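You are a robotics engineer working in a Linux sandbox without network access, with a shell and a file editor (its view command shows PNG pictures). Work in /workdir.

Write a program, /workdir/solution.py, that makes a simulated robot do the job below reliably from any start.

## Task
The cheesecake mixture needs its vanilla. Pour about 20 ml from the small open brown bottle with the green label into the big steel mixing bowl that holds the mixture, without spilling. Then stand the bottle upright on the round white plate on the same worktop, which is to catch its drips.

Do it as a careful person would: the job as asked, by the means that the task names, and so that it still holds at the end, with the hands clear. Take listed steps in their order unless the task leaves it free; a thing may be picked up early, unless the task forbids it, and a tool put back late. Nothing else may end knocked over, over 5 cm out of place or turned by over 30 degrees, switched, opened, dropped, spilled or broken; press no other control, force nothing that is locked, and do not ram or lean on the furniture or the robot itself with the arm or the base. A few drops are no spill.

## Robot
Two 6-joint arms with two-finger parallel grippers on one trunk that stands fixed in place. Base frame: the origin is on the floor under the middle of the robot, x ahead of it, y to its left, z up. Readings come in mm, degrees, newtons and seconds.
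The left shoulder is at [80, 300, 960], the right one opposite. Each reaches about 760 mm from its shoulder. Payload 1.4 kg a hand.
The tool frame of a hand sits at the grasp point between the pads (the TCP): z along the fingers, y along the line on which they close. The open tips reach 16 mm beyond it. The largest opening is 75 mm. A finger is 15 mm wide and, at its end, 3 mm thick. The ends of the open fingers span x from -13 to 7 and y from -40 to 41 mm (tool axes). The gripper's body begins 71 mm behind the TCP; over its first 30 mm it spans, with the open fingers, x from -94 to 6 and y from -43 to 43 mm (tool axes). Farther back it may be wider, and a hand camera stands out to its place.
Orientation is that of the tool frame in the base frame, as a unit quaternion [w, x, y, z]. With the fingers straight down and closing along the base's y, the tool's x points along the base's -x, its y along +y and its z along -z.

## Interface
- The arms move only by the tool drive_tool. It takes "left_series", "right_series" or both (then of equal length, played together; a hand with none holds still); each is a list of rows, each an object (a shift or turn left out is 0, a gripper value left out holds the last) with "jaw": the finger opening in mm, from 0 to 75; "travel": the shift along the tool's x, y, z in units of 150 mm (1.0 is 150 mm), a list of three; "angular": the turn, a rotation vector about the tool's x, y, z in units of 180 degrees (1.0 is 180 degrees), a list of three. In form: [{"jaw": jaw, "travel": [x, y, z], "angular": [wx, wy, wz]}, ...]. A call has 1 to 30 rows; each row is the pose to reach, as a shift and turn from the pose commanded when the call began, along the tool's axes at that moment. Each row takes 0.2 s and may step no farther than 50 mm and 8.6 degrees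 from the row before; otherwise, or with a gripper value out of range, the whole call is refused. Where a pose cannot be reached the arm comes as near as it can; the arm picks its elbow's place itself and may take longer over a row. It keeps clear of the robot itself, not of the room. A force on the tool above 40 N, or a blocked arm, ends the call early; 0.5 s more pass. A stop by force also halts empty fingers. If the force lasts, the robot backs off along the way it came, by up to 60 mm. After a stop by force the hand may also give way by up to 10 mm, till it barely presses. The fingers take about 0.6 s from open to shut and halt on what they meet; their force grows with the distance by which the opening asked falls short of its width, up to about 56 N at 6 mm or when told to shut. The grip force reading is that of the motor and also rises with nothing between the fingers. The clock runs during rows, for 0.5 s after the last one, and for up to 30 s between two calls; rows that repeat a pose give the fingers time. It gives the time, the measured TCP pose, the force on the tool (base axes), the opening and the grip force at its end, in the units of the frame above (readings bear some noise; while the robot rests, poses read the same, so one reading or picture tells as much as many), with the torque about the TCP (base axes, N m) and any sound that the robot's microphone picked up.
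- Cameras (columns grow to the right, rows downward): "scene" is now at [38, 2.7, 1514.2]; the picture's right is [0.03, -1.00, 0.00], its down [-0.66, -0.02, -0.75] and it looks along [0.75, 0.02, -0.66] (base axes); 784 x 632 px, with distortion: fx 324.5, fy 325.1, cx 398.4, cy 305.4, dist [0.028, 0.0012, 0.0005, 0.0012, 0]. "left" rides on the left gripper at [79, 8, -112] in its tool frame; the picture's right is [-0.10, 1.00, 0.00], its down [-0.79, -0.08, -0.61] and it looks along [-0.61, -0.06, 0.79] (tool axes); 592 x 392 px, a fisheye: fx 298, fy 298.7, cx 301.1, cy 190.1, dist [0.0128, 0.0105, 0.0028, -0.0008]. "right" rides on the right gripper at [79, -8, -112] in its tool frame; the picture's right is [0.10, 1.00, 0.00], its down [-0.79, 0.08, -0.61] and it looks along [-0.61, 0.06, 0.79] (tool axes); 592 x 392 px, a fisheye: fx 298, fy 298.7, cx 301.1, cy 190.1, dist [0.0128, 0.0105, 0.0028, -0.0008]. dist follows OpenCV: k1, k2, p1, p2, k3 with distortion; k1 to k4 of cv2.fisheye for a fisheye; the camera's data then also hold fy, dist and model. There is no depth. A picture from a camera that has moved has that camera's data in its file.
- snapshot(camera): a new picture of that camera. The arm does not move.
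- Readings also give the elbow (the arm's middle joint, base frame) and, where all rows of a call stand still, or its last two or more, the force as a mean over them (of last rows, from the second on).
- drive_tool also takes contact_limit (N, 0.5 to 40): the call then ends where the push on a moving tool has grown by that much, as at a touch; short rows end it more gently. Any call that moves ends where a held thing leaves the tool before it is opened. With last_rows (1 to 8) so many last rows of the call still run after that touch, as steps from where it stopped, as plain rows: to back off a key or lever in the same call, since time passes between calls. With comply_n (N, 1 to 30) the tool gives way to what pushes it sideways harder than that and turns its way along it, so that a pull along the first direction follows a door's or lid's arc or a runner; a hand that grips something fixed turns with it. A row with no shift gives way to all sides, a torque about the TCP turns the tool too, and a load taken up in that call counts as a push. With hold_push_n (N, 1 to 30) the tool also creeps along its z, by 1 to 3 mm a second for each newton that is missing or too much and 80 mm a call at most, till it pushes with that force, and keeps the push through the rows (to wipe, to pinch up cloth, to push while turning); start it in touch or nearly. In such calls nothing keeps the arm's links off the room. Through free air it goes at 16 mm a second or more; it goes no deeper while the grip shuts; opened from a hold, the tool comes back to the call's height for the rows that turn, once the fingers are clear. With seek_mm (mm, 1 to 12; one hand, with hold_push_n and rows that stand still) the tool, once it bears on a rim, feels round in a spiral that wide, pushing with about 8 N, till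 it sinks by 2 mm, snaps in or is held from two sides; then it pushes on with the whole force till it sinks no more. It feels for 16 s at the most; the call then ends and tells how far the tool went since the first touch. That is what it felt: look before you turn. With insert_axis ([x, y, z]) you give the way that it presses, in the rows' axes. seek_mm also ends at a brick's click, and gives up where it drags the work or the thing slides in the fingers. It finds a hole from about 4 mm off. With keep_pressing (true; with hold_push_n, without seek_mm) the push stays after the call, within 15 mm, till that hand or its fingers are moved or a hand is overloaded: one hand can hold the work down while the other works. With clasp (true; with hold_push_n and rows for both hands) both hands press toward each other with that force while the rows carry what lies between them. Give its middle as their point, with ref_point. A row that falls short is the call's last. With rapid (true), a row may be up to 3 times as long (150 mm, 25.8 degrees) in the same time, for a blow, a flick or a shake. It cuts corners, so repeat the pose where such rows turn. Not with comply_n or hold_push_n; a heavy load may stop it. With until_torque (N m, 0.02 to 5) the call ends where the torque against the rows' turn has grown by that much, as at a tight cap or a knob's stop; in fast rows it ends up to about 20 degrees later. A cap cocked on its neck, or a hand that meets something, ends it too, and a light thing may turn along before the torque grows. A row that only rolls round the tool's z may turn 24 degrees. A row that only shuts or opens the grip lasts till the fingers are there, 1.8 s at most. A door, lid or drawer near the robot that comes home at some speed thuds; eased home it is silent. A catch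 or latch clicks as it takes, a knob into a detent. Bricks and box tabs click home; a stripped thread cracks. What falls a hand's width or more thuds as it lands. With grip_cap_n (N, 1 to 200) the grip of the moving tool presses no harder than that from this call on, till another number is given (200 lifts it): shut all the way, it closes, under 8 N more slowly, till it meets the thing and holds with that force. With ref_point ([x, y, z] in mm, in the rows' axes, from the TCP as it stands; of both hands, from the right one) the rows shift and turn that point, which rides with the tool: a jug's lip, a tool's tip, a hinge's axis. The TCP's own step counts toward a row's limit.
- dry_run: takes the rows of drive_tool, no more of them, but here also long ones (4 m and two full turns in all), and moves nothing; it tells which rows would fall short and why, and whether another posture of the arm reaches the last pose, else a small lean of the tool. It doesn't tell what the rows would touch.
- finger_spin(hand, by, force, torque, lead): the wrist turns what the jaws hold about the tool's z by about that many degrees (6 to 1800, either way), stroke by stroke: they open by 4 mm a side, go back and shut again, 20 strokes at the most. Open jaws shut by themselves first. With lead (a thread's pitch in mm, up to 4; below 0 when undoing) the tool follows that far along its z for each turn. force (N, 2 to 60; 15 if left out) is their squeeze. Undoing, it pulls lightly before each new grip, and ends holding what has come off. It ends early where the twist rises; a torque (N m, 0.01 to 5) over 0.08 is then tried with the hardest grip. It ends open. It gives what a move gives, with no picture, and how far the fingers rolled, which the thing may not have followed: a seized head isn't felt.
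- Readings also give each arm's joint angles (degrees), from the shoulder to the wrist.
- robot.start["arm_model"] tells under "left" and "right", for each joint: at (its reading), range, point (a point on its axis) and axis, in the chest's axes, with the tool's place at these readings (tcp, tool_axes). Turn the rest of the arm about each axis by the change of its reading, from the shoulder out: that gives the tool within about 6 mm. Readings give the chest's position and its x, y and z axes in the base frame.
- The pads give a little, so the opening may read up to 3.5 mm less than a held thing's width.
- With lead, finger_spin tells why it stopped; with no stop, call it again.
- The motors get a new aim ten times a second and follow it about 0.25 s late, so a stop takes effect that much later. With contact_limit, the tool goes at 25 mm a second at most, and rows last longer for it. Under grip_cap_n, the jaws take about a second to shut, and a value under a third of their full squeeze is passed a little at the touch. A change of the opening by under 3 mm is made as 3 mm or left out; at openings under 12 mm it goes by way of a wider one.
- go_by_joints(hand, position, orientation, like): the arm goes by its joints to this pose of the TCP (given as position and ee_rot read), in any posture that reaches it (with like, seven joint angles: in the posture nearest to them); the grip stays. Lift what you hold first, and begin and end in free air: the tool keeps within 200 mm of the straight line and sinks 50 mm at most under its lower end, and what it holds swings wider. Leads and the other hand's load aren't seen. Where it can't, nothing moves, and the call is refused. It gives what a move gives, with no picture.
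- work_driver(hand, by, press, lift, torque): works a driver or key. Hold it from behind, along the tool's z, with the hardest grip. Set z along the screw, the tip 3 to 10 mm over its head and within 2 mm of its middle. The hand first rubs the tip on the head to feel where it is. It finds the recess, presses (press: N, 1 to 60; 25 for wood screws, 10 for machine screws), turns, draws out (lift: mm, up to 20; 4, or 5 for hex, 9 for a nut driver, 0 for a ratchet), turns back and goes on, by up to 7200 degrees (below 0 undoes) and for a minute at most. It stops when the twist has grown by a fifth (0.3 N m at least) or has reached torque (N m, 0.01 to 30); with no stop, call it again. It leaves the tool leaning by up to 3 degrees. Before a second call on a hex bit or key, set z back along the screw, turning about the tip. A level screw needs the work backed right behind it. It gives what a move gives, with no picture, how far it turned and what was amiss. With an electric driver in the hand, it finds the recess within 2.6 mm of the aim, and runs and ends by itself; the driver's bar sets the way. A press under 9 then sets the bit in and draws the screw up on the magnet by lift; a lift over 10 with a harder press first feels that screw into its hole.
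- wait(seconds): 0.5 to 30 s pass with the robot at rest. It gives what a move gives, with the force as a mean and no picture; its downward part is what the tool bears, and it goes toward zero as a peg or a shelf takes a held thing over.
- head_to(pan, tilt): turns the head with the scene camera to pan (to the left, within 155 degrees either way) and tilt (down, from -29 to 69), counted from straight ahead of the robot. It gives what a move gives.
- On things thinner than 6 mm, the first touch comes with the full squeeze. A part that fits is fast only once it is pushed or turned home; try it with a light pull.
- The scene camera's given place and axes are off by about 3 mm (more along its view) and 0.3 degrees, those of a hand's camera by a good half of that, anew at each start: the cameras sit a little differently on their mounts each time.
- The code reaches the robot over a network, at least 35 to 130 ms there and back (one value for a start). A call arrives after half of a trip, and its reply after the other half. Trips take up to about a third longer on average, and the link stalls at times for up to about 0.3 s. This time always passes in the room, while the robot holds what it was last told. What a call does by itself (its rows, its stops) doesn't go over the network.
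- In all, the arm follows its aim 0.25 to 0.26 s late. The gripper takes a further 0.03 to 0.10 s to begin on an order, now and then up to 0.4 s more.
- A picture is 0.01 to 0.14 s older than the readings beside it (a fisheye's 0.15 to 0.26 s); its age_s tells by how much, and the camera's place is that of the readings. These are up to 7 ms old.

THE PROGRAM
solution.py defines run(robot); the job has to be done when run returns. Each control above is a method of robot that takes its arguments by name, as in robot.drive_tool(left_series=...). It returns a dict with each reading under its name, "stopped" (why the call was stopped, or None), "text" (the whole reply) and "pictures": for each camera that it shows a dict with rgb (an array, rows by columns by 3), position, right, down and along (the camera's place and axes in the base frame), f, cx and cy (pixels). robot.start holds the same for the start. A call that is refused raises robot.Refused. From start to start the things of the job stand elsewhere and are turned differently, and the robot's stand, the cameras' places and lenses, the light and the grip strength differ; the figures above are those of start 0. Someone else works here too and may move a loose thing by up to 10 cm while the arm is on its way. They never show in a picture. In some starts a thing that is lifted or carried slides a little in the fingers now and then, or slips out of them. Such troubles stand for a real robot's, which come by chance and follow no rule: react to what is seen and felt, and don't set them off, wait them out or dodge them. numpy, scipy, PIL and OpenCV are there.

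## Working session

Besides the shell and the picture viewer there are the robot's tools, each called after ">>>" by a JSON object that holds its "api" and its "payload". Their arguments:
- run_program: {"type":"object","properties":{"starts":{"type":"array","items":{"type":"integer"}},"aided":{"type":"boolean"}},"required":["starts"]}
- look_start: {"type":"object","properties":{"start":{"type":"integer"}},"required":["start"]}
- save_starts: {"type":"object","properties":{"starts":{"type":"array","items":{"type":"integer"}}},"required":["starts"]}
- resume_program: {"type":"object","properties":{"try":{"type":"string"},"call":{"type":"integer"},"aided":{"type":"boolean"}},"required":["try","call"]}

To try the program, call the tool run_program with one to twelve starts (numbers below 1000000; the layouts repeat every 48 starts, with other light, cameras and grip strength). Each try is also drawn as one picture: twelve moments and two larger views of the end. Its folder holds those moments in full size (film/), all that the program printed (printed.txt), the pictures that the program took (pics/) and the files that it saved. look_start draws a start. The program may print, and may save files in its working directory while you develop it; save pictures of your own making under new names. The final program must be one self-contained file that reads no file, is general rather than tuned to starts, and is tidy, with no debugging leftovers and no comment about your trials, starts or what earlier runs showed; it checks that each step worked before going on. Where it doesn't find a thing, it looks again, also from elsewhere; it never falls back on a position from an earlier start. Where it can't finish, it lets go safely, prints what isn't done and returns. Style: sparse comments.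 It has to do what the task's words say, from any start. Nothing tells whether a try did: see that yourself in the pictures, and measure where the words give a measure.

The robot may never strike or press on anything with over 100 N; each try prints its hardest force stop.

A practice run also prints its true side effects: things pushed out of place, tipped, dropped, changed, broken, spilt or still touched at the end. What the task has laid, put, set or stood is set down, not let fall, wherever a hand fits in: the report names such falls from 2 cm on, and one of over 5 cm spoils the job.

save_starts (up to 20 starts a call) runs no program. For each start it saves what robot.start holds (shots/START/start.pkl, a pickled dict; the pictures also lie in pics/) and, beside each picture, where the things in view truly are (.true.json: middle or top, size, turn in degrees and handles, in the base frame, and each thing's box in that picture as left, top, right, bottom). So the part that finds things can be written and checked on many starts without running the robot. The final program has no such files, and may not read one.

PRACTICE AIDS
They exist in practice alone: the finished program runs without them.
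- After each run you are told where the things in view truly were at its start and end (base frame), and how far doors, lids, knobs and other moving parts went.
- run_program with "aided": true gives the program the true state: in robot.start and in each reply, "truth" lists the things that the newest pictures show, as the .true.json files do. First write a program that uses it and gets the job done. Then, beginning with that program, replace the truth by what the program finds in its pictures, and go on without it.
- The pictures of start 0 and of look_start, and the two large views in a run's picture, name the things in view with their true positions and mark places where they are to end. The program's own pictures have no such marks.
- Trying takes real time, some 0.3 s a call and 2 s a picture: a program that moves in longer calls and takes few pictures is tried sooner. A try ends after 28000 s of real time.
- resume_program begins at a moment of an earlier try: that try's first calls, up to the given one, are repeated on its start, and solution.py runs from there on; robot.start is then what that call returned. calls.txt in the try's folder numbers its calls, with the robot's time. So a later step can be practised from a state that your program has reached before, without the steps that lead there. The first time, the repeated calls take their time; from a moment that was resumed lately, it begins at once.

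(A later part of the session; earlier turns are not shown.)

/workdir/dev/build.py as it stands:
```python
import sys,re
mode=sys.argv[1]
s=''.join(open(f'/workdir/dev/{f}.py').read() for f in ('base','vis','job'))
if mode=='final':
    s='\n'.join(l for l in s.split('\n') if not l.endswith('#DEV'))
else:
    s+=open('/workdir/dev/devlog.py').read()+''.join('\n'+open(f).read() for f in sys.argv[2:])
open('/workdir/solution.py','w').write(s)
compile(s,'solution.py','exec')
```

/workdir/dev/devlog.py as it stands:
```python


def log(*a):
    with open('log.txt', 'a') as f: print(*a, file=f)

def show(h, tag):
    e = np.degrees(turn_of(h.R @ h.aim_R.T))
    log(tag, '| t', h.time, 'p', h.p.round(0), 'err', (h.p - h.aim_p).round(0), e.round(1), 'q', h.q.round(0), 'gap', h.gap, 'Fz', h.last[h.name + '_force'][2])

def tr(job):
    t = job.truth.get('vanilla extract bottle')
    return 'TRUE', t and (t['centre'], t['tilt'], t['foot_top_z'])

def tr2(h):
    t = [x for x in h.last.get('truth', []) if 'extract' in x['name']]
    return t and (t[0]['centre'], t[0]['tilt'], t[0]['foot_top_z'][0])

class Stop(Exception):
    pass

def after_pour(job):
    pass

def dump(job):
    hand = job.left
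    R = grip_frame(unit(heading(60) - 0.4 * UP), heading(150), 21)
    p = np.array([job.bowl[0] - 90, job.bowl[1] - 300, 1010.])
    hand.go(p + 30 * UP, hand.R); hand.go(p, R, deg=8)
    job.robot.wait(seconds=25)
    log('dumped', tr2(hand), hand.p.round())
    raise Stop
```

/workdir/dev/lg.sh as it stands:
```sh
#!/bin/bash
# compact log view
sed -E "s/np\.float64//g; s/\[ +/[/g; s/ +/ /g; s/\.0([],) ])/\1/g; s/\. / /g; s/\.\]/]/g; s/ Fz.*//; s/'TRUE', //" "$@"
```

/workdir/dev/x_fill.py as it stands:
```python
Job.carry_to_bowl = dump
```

View /tmp/g.png

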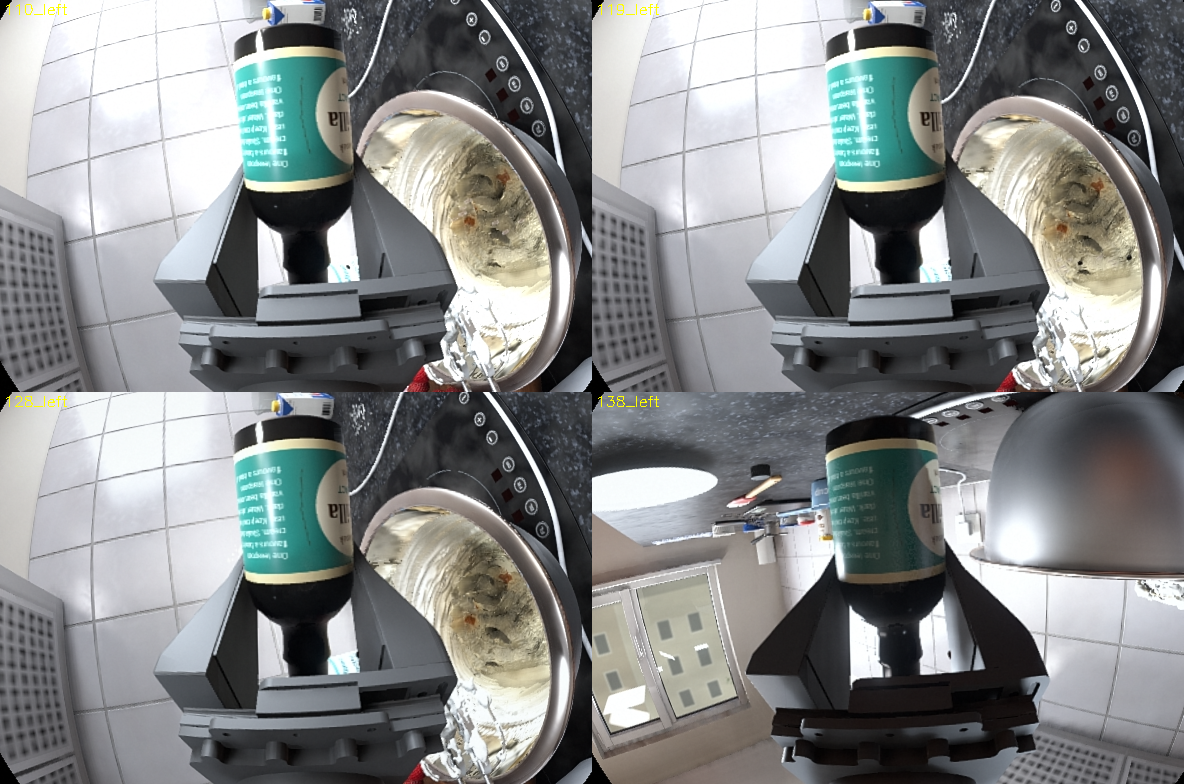

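>>> {"api": "run_program", "payload": {"starts": [2,3,9,12,20,43], "aided": true}}

```text
start 2: the program ran to its end; ended at 108 s after 141 calls; force stops 0; side effects: vanilla bottle tipped; spilled 47 ml or g; vanilla bottle is still touched; something was spilt; picture: runs/011_start2/film.png
truly, at the start (base frame, mm): vanilla extract bottle middle [581.0, 60.0, 962.0], turned -159.0 degrees; steel mixing bowl middle [685.0, 266.0, 973.0], turned -45.0 degrees; side plate middle [706.0, -228.0, 910.0], turned -146.0 degrees; hand mixer middle [463.0, 361.0, 1002.0], turned -26.0 degrees; beater middle [563.0, 294.0, 1057.0], turned 64.0 degrees; beater middle [579.0, 326.0, 1057.0], turned 64.0 degrees; front left ring key middle [678.0, 162.0, 903.0], slid to -0.0 (shut 0.0, open 2.0); back left ring key middle [697.0, 144.0, 903.0], slid to -0.0 (shut 0.0, open 2.0); front right ring key middle [715.0, 125.0, 903.0], slid to -0.0 (shut 0.0, open 2.0); right pan cupboard door middle [427.0, 321.0, 509.0], turned to 0.0 degrees (shut 0.0, open 92.0); bamboo chopping board middle [642.0, 542.0, 911.0], turned -47.0 degrees; strawberry middle [617.0, 589.0, 941.0], turned -25.0 degrees; top baking drawer middle [799.0, -170.0, 756.0], slid to 0.0 (shut 0.0, open 380.0)
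truly, at the end (base frame, mm): vanilla extract bottle middle [572.0, -35.0, 1020.0], turned 157.0 degrees; steel mixing bowl middle [685.0, 266.0, 973.0], turned -45.0 degrees; side plate middle [706.0, -228.0, 910.0], turned -146.0 degrees; back right ring key middle [733.0, 107.0, 903.0], slid to -0.0 (shut 0.0, open 2.0); front right ring key middle [715.0, 125.0, 903.0], slid to -0.0 (shut 0.0, open 2.0); back left ring key middle [697.0, 144.0, 903.0], slid to -0.0 (shut 0.0, open 2.0); hob minus key middle [759.0, 81.0, 903.0], slid to -0.0 (shut 0.0, open 2.0); front left ring key middle [678.0, 162.0, 903.0], slid to -0.0 (shut 0.0, open 2.0); hob plus key middle [779.0, 61.0, 903.0], slid to -0.0 (shut 0.0, open 2.0); hob power key middle [805.0, 35.0, 903.0], slid to -0.0 (shut 0.0, open 2.0); black bottle cap middle [820.0, -113.0, 908.0], turned -45.0 degrees; beater middle [563.0, 294.0, 1057.0], turned 64.0 degrees; beater middle [579.0, 326.0, 1057.0], turned 64.0 degrees; top baking drawer middle [799.0, -170.0, 756.0], slid to 0.0 (shut 0.0, open 380.0); mixer cord middle [881.0, 151.0, 909.0]; hand mixer middle [463.0, 361.0, 1002.0], turned -26.0 degrees
truly, parts that move: front left ring key slides from 0 (shut) to 2 (open) mm: -0 at the start, -0 to -0 on the way, -0 at the end; back left ring key slides from 0 (shut) to 2 (open) mm: -0 at the start, -0 to -0 on the way, -0 at the end; front right ring key slides from 0 (shut) to 2 (open) mm: -0 at the start, -0 to -0 on the way, -0 at the end; right pan cupboard door turns from 0 (shut) to 92 (open) degrees: 0 at the start, 0 to 0 on the way, 0 at the end; top baking drawer slides from 0 (shut) to 380 (open) mm: 0 at the start, 0 to 0 on the way, 0 at the end; back right ring key slides from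 0 (shut) to 2 (open) mm: -0 at the start, -0 to -0 on the way, -0 at the end; hob minus key slides from 0 (shut) to 2 (open) mm: -0 at the start, -0 to -0 on the way, -0 at the end; hob plus key slides from 0 (shut) to 2 (open) mm: -0 at the start, -0 to -0 on the way, -0 at the end

start 3: the program ran to its end; ended at 106 s after 144 calls; force stops 0; side effects: vanilla bottle tipped; spilled 40 ml or g; vanilla bottle is still touched; something was spilt; picture: runs/011_start3/film.png
truly, at the start (base frame, mm): vanilla extract bottle middle [648.0, -40.0, 962.0], turned 86.0 degrees; steel mixing bowl middle [649.0, 231.0, 973.0], turned -45.0 degrees; side plate middle [614.0, -225.0, 910.0], turned -42.0 degrees; mixer speed switch middle [368.0, 355.0, 1014.0], slid to -0.0 (shut 0.0, open 21.0); hand mixer middle [428.0, 326.0, 1002.0], turned -26.0 degrees; beater middle [528.0, 258.0, 1057.0], turned 64.0 degrees; beater middle [543.0, 291.0, 1057.0], turned 64.0 degrees; front left ring key middle [643.0, 127.0, 903.0], slid to -0.0 (shut 0.0, open 2.0); right pan cupboard door middle [391.0, 286.0, 509.0], turned to 0.0 degrees (shut 0.0, open 92.0); back left ring key middle [661.0, 108.0, 903.0], slid to -0.0 (shut 0.0, open 2.0); top baking drawer middle [764.0, -205.0, 756.0], slid to 0.0 (shut 0.0, open 380.0); bamboo chopping board middle [607.0, 507.0, 911.0], turned -47.0 degrees; front right ring key middle [680.0, 90.0, 903.0], slid to -0.0 (shut 0.0, open 2.0); black bottle cap middle [785.0, -148.0, 908.0], turned -45.0 degrees; strawberry middle [582.0, 554.0, 941.0], turned -25.0 degrees; back right ring key middle [698.0, 71.0, 903.0], slid to -0.0 (shut 0.0, open 2.0)
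truly, at the end (base frame, mm): vanilla extract bottle middle [562.0, -67.0, 1028.0], turned -167.0 degrees; steel mixing bowl middle [649.0, 231.0, 973.0], turned -45.0 degrees; side plate middle [614.0, -225.0, 910.0], turned -42.0 degrees; back right ring key middle [698.0, 71.0, 903.0], slid to -0.0 (shut 0.0, open 2.0); front right ring key middle [680.0, 90.0, 903.0], slid to -0.0 (shut 0.0, open 2.0); hob minus key middle [724.0, 45.0, 903.0], slid to -0.0 (shut 0.0, open 2.0); back left ring key middle [661.0, 108.0, 903.0], slid to -0.0 (shut 0.0, open 2.0); hob plus key middle [744.0, 25.0, 903.0], slid to -0.0 (shut 0.0, open 2.0); front left ring key middle [643.0, 127.0, 903.0], slid to -0.0 (shut 0.0, open 2.0); hob power key middle [770.0, -1.0, 903.0], slid to -0.0 (shut 0.0, open 2.0); black bottle cap middle [785.0, -148.0, 908.0], turned -45.0 degrees; beater middle [528.0, 258.0, 1057.0], turned 64.0 degrees; beater middle [543.0, 291.0, 1057.0], turned 64.0 degrees; mixer cord middle [846.0, 116.0, 909.0]; top baking drawer middle [764.0, -205.0, 756.0], slid to 0.0 (shut 0.0, open 380.0); hand mixer middle [428.0, 326.0, 1002.0], turned -26.0 degrees
truly, parts that move: mixer speed switch slides from 0 (shut) to 21 (open) mm: -0 at the start, -0 to -0 on the way, -0 at the end; front left ring key slides from 0 (shut) to 2 (open) mm: -0 at the start, -0 to -0 on the way, -0 at the end; right pan cupboard door turns from 0 (shut) to 92 (open) degrees: 0 at the start, 0 to 0 on the way, 0 at the end; back left ring key slides from 0 (shut) to 2 (open) mm: -0 at the start, -0 to -0 on the way, -0 at the end; top baking drawer slides from 0 (shut) to 380 (open) mm: 0 at the start, 0 to 0 on the way, 0 at the end; front right ring key slides from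 0 (shut) to 2 (open) mm: -0 at the start, -0 to -0 on the way, -0 at the end; back right ring key slides from 0 (shut) to 2 (open) mm: -0 at the start, -0 to -0 on the way, -0 at the end; hob minus key slides from 0 (shut) to 2 (open) mm: -0 at the start, -0 to -0 on the way, -0 at the end

start 9: the program ran to its end; ended at 103 s after 112 calls; force stops 0; side effects: vanilla bottle tipped; spilled 52 ml or g; vanilla bottle is still touched; something was spilt; picture: runs/011_start9/film.png
truly, at the start (base frame, mm): vanilla extract bottle middle [586.0, -47.0, 962.0], turned 159.0 degrees; steel mixing bowl middle [685.0, 266.0, 973.0], turned -45.0 degrees; side plate middle [668.0, -209.0, 910.0], turned 130.0 degrees; hand mixer middle [463.0, 361.0, 1002.0], turned -26.0 degrees; beater middle [563.0, 294.0, 1057.0], turned 64.0 degrees; beater middle [579.0, 326.0, 1057.0], turned 64.0 degrees; front left ring key middle [678.0, 162.0, 903.0], slid to -0.0 (shut 0.0, open 2.0); back left ring key middle [697.0, 144.0, 903.0], slid to -0.0 (shut 0.0, open 2.0); front right ring key middle [715.0, 125.0, 903.0], slid to -0.0 (shut 0.0, open 2.0); back right ring key middle [733.0, 107.0, 903.0], slid to -0.0 (shut 0.0, open 2.0); right pan cupboard door middle [427.0, 321.0, 509.0], turned to 0.0 degrees (shut 0.0, open 92.0); hob minus key middle [759.0, 81.0, 903.0], slid to -0.0 (shut 0.0, open 2.0); bamboo chopping board middle [642.0, 542.0, 911.0], turned -47.0 degrees; hob plus key middle [779.0, 61.0, 903.0], slid to -0.0 (shut 0.0, open 2.0); strawberry middle [617.0, 589.0, 941.0], turned -25.0 degrees; top baking drawer middle [799.0, -170.0, 756.0], slid to 0.0 (shut 0.0, open 380.0)
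truly, at the end (base frame, mm): vanilla extract bottle middle [595.0, -35.0, 1036.0], turned 147.0 degrees; steel mixing bowl middle [685.0, 266.0, 973.0], turned -45.0 degrees; side plate middle [668.0, -209.0, 910.0], turned 130.0 degrees; back right ring key middle [733.0, 107.0, 903.0], slid to -0.0 (shut 0.0, open 2.0); front right ring key middle [715.0, 125.0, 903.0], slid to -0.0 (shut 0.0, open 2.0); hob minus key middle [759.0, 81.0, 903.0], slid to -0.0 (shut 0.0, open 2.0); back left ring key middle [697.0, 144.0, 903.0], slid to -0.0 (shut 0.0, open 2.0); hob plus key middle [779.0, 61.0, 903.0], slid to -0.0 (shut 0.0, open 2.0); front left ring key middle [678.0, 162.0, 903.0], slid to -0.0 (shut 0.0, open 2.0); hob power key middle [805.0, 35.0, 903.0], slid to -0.0 (shut 0.0, open 2.0); black bottle cap middle [820.0, -113.0, 908.0], turned -45.0 degrees; beater middle [563.0, 294.0, 1057.0], turned 64.0 degrees; beater middle [579.0, 326.0, 1057.0], turned 64.0 degrees; mixer cord middle [881.0, 151.0, 909.0]; top baking drawer middle [799.0, -170.0, 756.0], slid to 0.0 (shut 0.0, open 380.0); hand mixer middle [463.0, 361.0, 1002.0], turned -26.0 degrees
truly, parts that move: front left ring key slides from 0 (shut) to 2 (open) mm: -0 at the start, -0 to -0 on the way, -0 at the end; back left ring key slides from 0 (shut) to 2 (open) mm: -0 at the start, -0 to -0 on the way, -0 at the end; front right ring key slides from 0 (shut) to 2 (open) mm: -0 at the start, -0 to -0 on the way, -0 at the end; back right ring key slides from 0 (shut) to 2 (open) mm: -0 at the start, -0 to -0 on the way, -0 at the end; right pan cupboard door turns from 0 (shut) to 92 (open) degrees: 0 at the start, 0 to 0 on the way, 0 at the end; hob minus key slides from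 0 (shut) to 2 (open) mm: -0 at the start, -0 to -0 on the way, -0 at the end; hob plus key slides from 0 (shut) to 2 (open) mm: -0 at the start, -0 to -0 on the way, -0 at the end; top baking drawer slides from 0 (shut) to 380 (open) mm: 0 at the start, 0 to 0 on the way, 0 at the end

start 12: the program ran to its end; ended at 105 s after 150 calls; force stops 0; side effects: vanilla bottle tipped; spilled 41 ml or g; vanilla bottle is still touched; something was spilt; picture: runs/011_start12/film.png
truly, at the start (base frame, mm): vanilla extract bottle middle [563.0, 55.0, 962.0], turned 173.0 degrees; steel mixing bowl middle [720.0, 302.0, 973.0], turned -45.0 degrees; side plate middle [692.0, -132.0, 910.0], turned -152.0 degrees; mixer speed switch middle [438.0, 425.0, 1014.0], slid to -0.0 (shut 0.0, open 21.0); hand mixer middle [498.0, 397.0, 1002.0], turned -26.0 degrees; beater eject button middle [444.0, 423.0, 1062.0], slid to -0.0 (shut 0.0, open 5.0); beater middle [599.0, 329.0, 1057.0], turned 64.0 degrees; beater middle [614.0, 361.0, 1057.0], turned 64.0 degrees; right pan cupboard door middle [462.0, 357.0, 509.0], turned to 0.0 degrees (shut 0.0, open 92.0); front left ring key middle [713.0, 197.0, 903.0], slid to -0.0 (shut 0.0, open 2.0); back left ring key middle [732.0, 179.0, 903.0], slid to -0.0 (shut 0.0, open 2.0); dessert glass middle [449.0, 723.0, 941.0], turned -45.0 degrees
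truly, at the end (base frame, mm): vanilla extract bottle middle [635.0, 5.0, 1018.0], turned 143.0 degrees; steel mixing bowl middle [720.0, 302.0, 973.0], turned -45.0 degrees; side plate middle [692.0, -132.0, 910.0], turned -152.0 degrees; back right ring key middle [769.0, 142.0, 903.0], slid to -0.0 (shut 0.0, open 2.0); front right ring key middle [750.0, 161.0, 903.0], slid to -0.0 (shut 0.0, open 2.0); hob minus key middle [795.0, 116.0, 903.0], slid to -0.0 (shut 0.0, open 2.0); back left ring key middle [732.0, 179.0, 903.0], slid to -0.0 (shut 0.0, open 2.0); hob plus key middle [815.0, 96.0, 903.0], slid to -0.0 (shut 0.0, open 2.0); front left ring key middle [713.0, 197.0, 903.0], slid to -0.0 (shut 0.0, open 2.0); hob power key middle [841.0, 70.0, 903.0], slid to -0.0 (shut 0.0, open 2.0); black bottle cap middle [856.0, -78.0, 908.0], turned -45.0 degrees; beater middle [599.0, 329.0, 1057.0], turned 64.0 degrees; beater middle [614.0, 361.0, 1057.0], turned 64.0 degrees; mixer cord middle [916.0, 187.0, 909.0]; top baking drawer middle [835.0, -134.0, 756.0], slid to 0.0 (shut 0.0, open 380.0); hand mixer middle [498.0, 397.0, 1002.0], turned -26.0 degrees
truly, parts that move: mixer speed switch slides from 0 (shut) to 21 (open) mm: -0 at the start, -0 to -0 on the way, -0 at the end; beater eject button slides from 0 (shut) to 5 (open) mm: -0 at the start, -0 to -0 on the way, -0 at the end; right pan cupboard door turns from 0 (shut) to 92 (open) degrees: 0 at the start, 0 to 0 on the way, 0 at the end; front left ring key slides from 0 (shut) to 2 (open) mm: -0 at the start, -0 to -0 on the way, -0 at the end; back left ring key slides from 0 (shut) to 2 (open) mm: -0 at the start, -0 to -0 on the way, -0 at the end; front right ring key slides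 from 0 (shut) to 2 (open) mm: -0 at the start, -0 to -0 on the way, -0 at the end; back right ring key slides from 0 (shut) to 2 (open) mm: -0 at the start, -0 to -0 on the way, -0 at the end; hob minus key slides from 0 (shut) to 2 (open) mm: -0 at the start, -0 to -0 on the way, -0 at the end

start 20: the program ran to its end; ended at 104 s after 140 calls; force stops 0; side effects: vanilla bottle tipped; spilled 44 ml or g; vanilla bottle is still touched; something was spilt; picture: runs/011_start20/film.png
truly, at the start (base frame, mm): vanilla extract bottle middle [508.0, 127.0, 962.0], turned -21.0 degrees; steel mixing bowl middle [649.0, 302.0, 973.0], turned -45.0 degrees; side plate middle [571.0, -61.0, 910.0], turned 22.0 degrees; mixer speed switch middle [368.0, 425.0, 1014.0], slid to -0.0 (shut 0.0, open 21.0); hand mixer middle [428.0, 397.0, 1002.0], turned -26.0 degrees; beater middle [528.0, 329.0, 1057.0], turned 64.0 degrees; beater middle [543.0, 361.0, 1057.0], turned 64.0 degrees; front left ring key middle [643.0, 197.0, 903.0], slid to -0.0 (shut 0.0, open 2.0); back left ring key middle [661.0, 179.0, 903.0], slid to -0.0 (shut 0.0, open 2.0); right pan cupboard door middle [391.0, 357.0, 509.0], turned to 0.0 degrees (shut 0.0, open 92.0); front right ring key middle [680.0, 161.0, 903.0], slid to -0.0 (shut 0.0, open 2.0); bamboo chopping board middle [607.0, 577.0, 911.0], turned -47.0 degrees; back right ring key middle [698.0, 142.0, 903.0], slid to -0.0 (shut 0.0, open 2.0); top baking drawer middle [764.0, -134.0, 756.0], slid to 0.0 (shut 0.0, open 380.0); strawberry middle [582.0, 624.0, 941.0], turned -25.0 degrees; black bottle cap middle [785.0, -78.0, 908.0], turned -45.0 degrees
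truly, at the end (base frame, mm): vanilla extract bottle middle [566.0, -8.0, 1000.0], turned -22.0 degrees; steel mixing bowl middle [649.0, 302.0, 973.0], turned -45.0 degrees; side plate middle [571.0, -61.0, 910.0], turned 22.0 degrees; back right ring key middle [698.0, 142.0, 903.0], slid to -0.0 (shut 0.0, open 2.0); hob minus key middle [724.0, 116.0, 903.0], slid to -0.0 (shut 0.0, open 2.0); front right ring key middle [680.0, 161.0, 903.0], slid to -0.0 (shut 0.0, open 2.0); hob plus key middle [744.0, 96.0, 903.0], slid to -0.0 (shut 0.0, open 2.0); back left ring key middle [661.0, 179.0, 903.0], slid to -0.0 (shut 0.0, open 2.0); front left ring key middle [643.0, 197.0, 903.0], slid to -0.0 (shut 0.0, open 2.0); hob power key middle [770.0, 70.0, 903.0], slid to -0.0 (shut 0.0, open 2.0); black bottle cap middle [785.0, -78.0, 908.0], turned -45.0 degrees; beater middle [528.0, 329.0, 1057.0], turned 64.0 degrees; top baking drawer middle [764.0, -134.0, 756.0], slid to 0.0 (shut 0.0, open 380.0); mixer cord middle [846.0, 187.0, 909.0]; beater middle [543.0, 361.0, 1057.0], turned 64.0 degrees; hand mixer middle [428.0, 397.0, 1002.0], turned -26.0 degrees
truly, parts that move: mixer speed switch slides from 0 (shut) to 21 (open) mm: -0 at the start, -0 to -0 on the way, -0 at the end; front left ring key slides from 0 (shut) to 2 (open) mm: -0 at the start, -0 to -0 on the way, -0 at the end; back left ring key slides from 0 (shut) to 2 (open) mm: -0 at the start, -0 to -0 on the way, -0 at the end; right pan cupboard door turns from 0 (shut) to 92 (open) degrees: 0 at the start, 0 to 0 on the way, 0 at the end; front right ring key slides from 0 (shut) to 2 (open) mm: -0 at the start, -0 to -0 on the way, -0 at the end; back right ring key slides from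 0 (shut) to 2 (open) mm: -0 at the start, -0 to -0 on the way, -0 at the end; top baking drawer slides from 0 (shut) to 380 (open) mm: 0 at the start, 0 to 0 on the way, 0 at the end; hob minus key slides from 0 (shut) to 2 (open) mm: -0 at the start, -0 to -0 on the way, -0 at the end

start 43: the program ran to its end; ended at 142 s after 163 calls; force stops 0; side effects: vanilla bottle tipped; spilled 55 ml or g; vanilla bottle is still touched; something was spilt; picture: runs/011_start43/film.png
truly, at the start (base frame, mm): vanilla extract bottle middle [667.0, 1.0, 962.0], turned -100.0 degrees; steel mixing bowl middle [685.0, 266.0, 973.0], turned -45.0 degrees; side plate middle [704.0, -246.0, 910.0], turned 30.0 degrees; hand mixer middle [463.0, 361.0, 1002.0], turned -26.0 degrees; beater middle [563.0, 294.0, 1057.0], turned 64.0 degrees; beater middle [579.0, 326.0, 1057.0], turned 64.0 degrees; front left ring key middle [678.0, 162.0, 903.0], slid to -0.0 (shut 0.0, open 2.0); back left ring key middle [697.0, 144.0, 903.0], slid to -0.0 (shut 0.0, open 2.0); front right ring key middle [715.0, 125.0, 903.0], slid to -0.0 (shut 0.0, open 2.0); back right ring key middle [733.0, 107.0, 903.0], slid to -0.0 (shut 0.0, open 2.0); right pan cupboard door middle [427.0, 321.0, 509.0], turned to 0.0 degrees (shut 0.0, open 92.0); hob minus key middle [759.0, 81.0, 903.0], slid to -0.0 (shut 0.0, open 2.0); bamboo chopping board middle [642.0, 542.0, 911.0], turned -47.0 degrees; hob plus key middle [779.0, 61.0, 903.0], slid to -0.0 (shut 0.0, open 2.0); strawberry middle [617.0, 589.0, 941.0], turned -25.0 degrees; top baking drawer middle [799.0, -170.0, 756.0], slid to 0.0 (shut 0.0, open 380.0)
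truly, at the end (base frame, mm): vanilla extract bottle middle [607.0, -45.0, 1021.0], turned 25.0 degrees; steel mixing bowl middle [685.0, 266.0, 973.0], turned -45.0 degrees; side plate middle [704.0, -246.0, 910.0], turned 30.0 degrees; back right ring key middle [733.0, 107.0, 903.0], slid to -0.0 (shut 0.0, open 2.0); hob minus key middle [759.0, 81.0, 903.0], slid to -0.0 (shut 0.0, open 2.0); front right ring key middle [715.0, 125.0, 903.0], slid to -0.0 (shut 0.0, open 2.0); hob plus key middle [779.0, 61.0, 903.0], slid to -0.0 (shut 0.0, open 2.0); back left ring key middle [697.0, 144.0, 903.0], slid to -0.0 (shut 0.0, open 2.0); hob power key middle [805.0, 35.0, 903.0], slid to -0.0 (shut 0.0, open 2.0); front left ring key middle [678.0, 162.0, 903.0], slid to -0.0 (shut 0.0, open 2.0); black bottle cap middle [820.0, -113.0, 908.0], turned -45.0 degrees; beater middle [563.0, 294.0, 1057.0], turned 64.0 degrees; mixer cord middle [881.0, 151.0, 909.0]; top baking drawer middle [799.0, -170.0, 756.0], slid to 0.0 (shut 0.0, open 380.0); beater middle [579.0, 326.0, 1057.0], turned 64.0 degrees; hand mixer middle [463.0, 361.0, 1002.0], turned -26.0 degrees
truly, parts that move: front left ring key slides from 0 (shut) to 2 (open) mm: -0 at the start, -0 to -0 on the way, -0 at the end; back left ring key slides from 0 (shut) to 2 (open) mm: -0 at the start, -0 to -0 on the way, -0 at the end; front right ring key slides from 0 (shut) to 2 (open) mm: -0 at the start, -0 to -0 on the way, -0 at the end; back right ring key slides from 0 (shut) to 2 (open) mm: -0 at the start, -0 to -0 on the way, -0 at the end; right pan cupboard door turns from 0 (shut) to 92 (open) degrees: 0 at the start, 0 to 0 on the way, 0 at the end; hob minus key slides from 0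 (shut) to 2 (open) mm: -0 at the start, -0 to -0 on the way, -0 at the end; hob plus key slides from 0 (shut) to 2 (open) mm: -0 at the start, -0 to -0 on the way, -0 at the end; top baking drawer slides from 0 (shut) to 380 (open) mm: 0 at the start, 0 to 0 on the way, 0 at the end
the bottle slipped from the fingers; looking again
```

```bash
cd /workdir && for s in 2 3 9 12 20 43; do echo == $s; dev/lg.sh runs/011_start$s/log.txt | grep -E -B3 'ONSET|END' | grep -E 'tip|ONSET|END'; dev/lg.sh runs/011_start$s/log.txt | grep -E 'hold|LOST|ODD|dumped' | cut -c1-60; done; python3 dev/build.py dev dev/x_fill.py
```

```text
== 2
tip 0.50 -> 84.79 read 85.26 t 57.5 ([656, 143, 1160], 85, 1120)
ONSET 84.79 3
END 88.3 goal 88.09 66.5
hold 1.18 h 60.7 pitch 22 lip [-59.4 -1.4 -21.9] read [593 6
hold 1.18 h 60.8 pitch 21.9 lip [-59.7 -3 -20.7] read [595 6
hold 1.31 h 61.9 pitch 24.4 lip [-56.9 -0.8 -24.9] read [684
hold 1.34 h 61.7 pitch 24.1 lip [-57.7 -2.6 -23.6] read [671
dumped ([571, -35, 1018], 110, 968) [594 -33 1006]
== 3
ONSET 85.38 4
END 88.58 goal 88.68 65.0
hold 1.09 h 59.1 pitch 21.3 lip [-62.8 -0.2 -17.6] read [659
hold 1.15 h 59.1 pitch 22.8 lip [-62.2 -1.2 -19.6] read [660
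hold 1.26 h 59.2 pitch 21.8 lip [-62.6 -2.6 -17.9] read [662
hold 1.19 h 59.9 pitch 22.4 lip [-61.6 -0 -18.8] read [638 1
dumped ([563, -65, 1030], 109, 979) [567 -56 1027]
== 9
tip 0.50 -> 82.06 read 82.28 t 51 ([667, 136, 1165], 84, 1125)
ONSET 82.06 3
END 85.32 goal 85.36 61.2
hold 1.31 h 58.7 pitch 22.1 lip [-62.2 1.2 -20.1] read [594 
hold 1.31 h 58.7 pitch 23.7 lip [-61.4 -0.6 -22.4] read [596
hold 1.32 h 58.5 pitch 24.3 lip [-61.1 -2.9 -23.7] read [679
hold 1.33 h 58.3 pitch 25.1 lip [-61 -2.5 -24.6] read [671 1
dumped ([596, -33, 1038], 113, 988) [598 -34 1036]
== 12
tip 0.50 -> 86.13 read 86.27 t 55.7 ([703, 175, 1165], 86, 1128)
ONSET 86.13 2
END 89.78 goal 89.43 64.8
hold 1.31 h 58.2 pitch 22 lip [-62.7 0.3 -20.4] read [571 52
hold 1.29 h 57.9 pitch 22.2 lip [-62.9 0.6 -20.7] read [571 
hold 1.36 h 58 pitch 22.7 lip [-62.4 -0.9 -21.8] read [713 1
hold 1.33 h 57.8 pitch 22.6 lip [-62.5 -1.5 -22.1] read [711
dumped ([636, 6, 1020], 111, 969) [6.410e+02 1.000e+00 1.019
== 20
tip 0.50 -> 85.56 read 86.96 t 53.7 ([640, 171, 1168], 86, 1138)
ONSET 85.56 3
END 88.96 goal 88.86 62.1
hold 1.27 h 61.2 pitch 21.2 lip [-59.1 -0.7 -21.2] read [507
hold 1.22 h 61.4 pitch 20.3 lip [-59.4 -2.1 -19.7] read [509
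hold 1.28 h 61.2 pitch 22.3 lip [-58.5 -1 -22.8] read [658 1
hold 1.3 h 61.5 pitch 21.7 lip [-58.8 -2.4 -21.5] read [637 
dumped ([565, -9, 997], 111, 946) [562 -6 1007]
== 43
tip 0.50 -> 83.87 read 84.55 t 85.9 ([687, 141, 1169], 83, 1128)
ONSET 83.87 7
END 87.57 goal 87.17 100.8
hold 1.27 h 64.6 pitch 19.9 lip [-58.3 2.2 -13.4] read [673 
hold 1.25 h 64.4 pitch 19.8 lip [-58.5 3.3 -13.4] read [675 
ODD ['stopped in row 5 (left hand): the held thing left the 
LOST the bottle slipped from the fingers | t 23.3 p [690 20 
hold 1.3 h 64.7 pitch 19.5 lip [-58.6 2.7 -12.2] read [686 -
hold 1.26 h 65.3 pitch 19.6 lip [-58.1 1.7 -11.7] read [689 
hold 1.38 h 64.9 pitch 19.9 lip [-57.8 -1.5 -13.9] read [689
hold 1.37 h 64.4 pitch 21.1 lip [-58 1.6 -15.1] read [682 15
dumped ([608, -45, 1022], 112, 970) [600 -30 1029]
```

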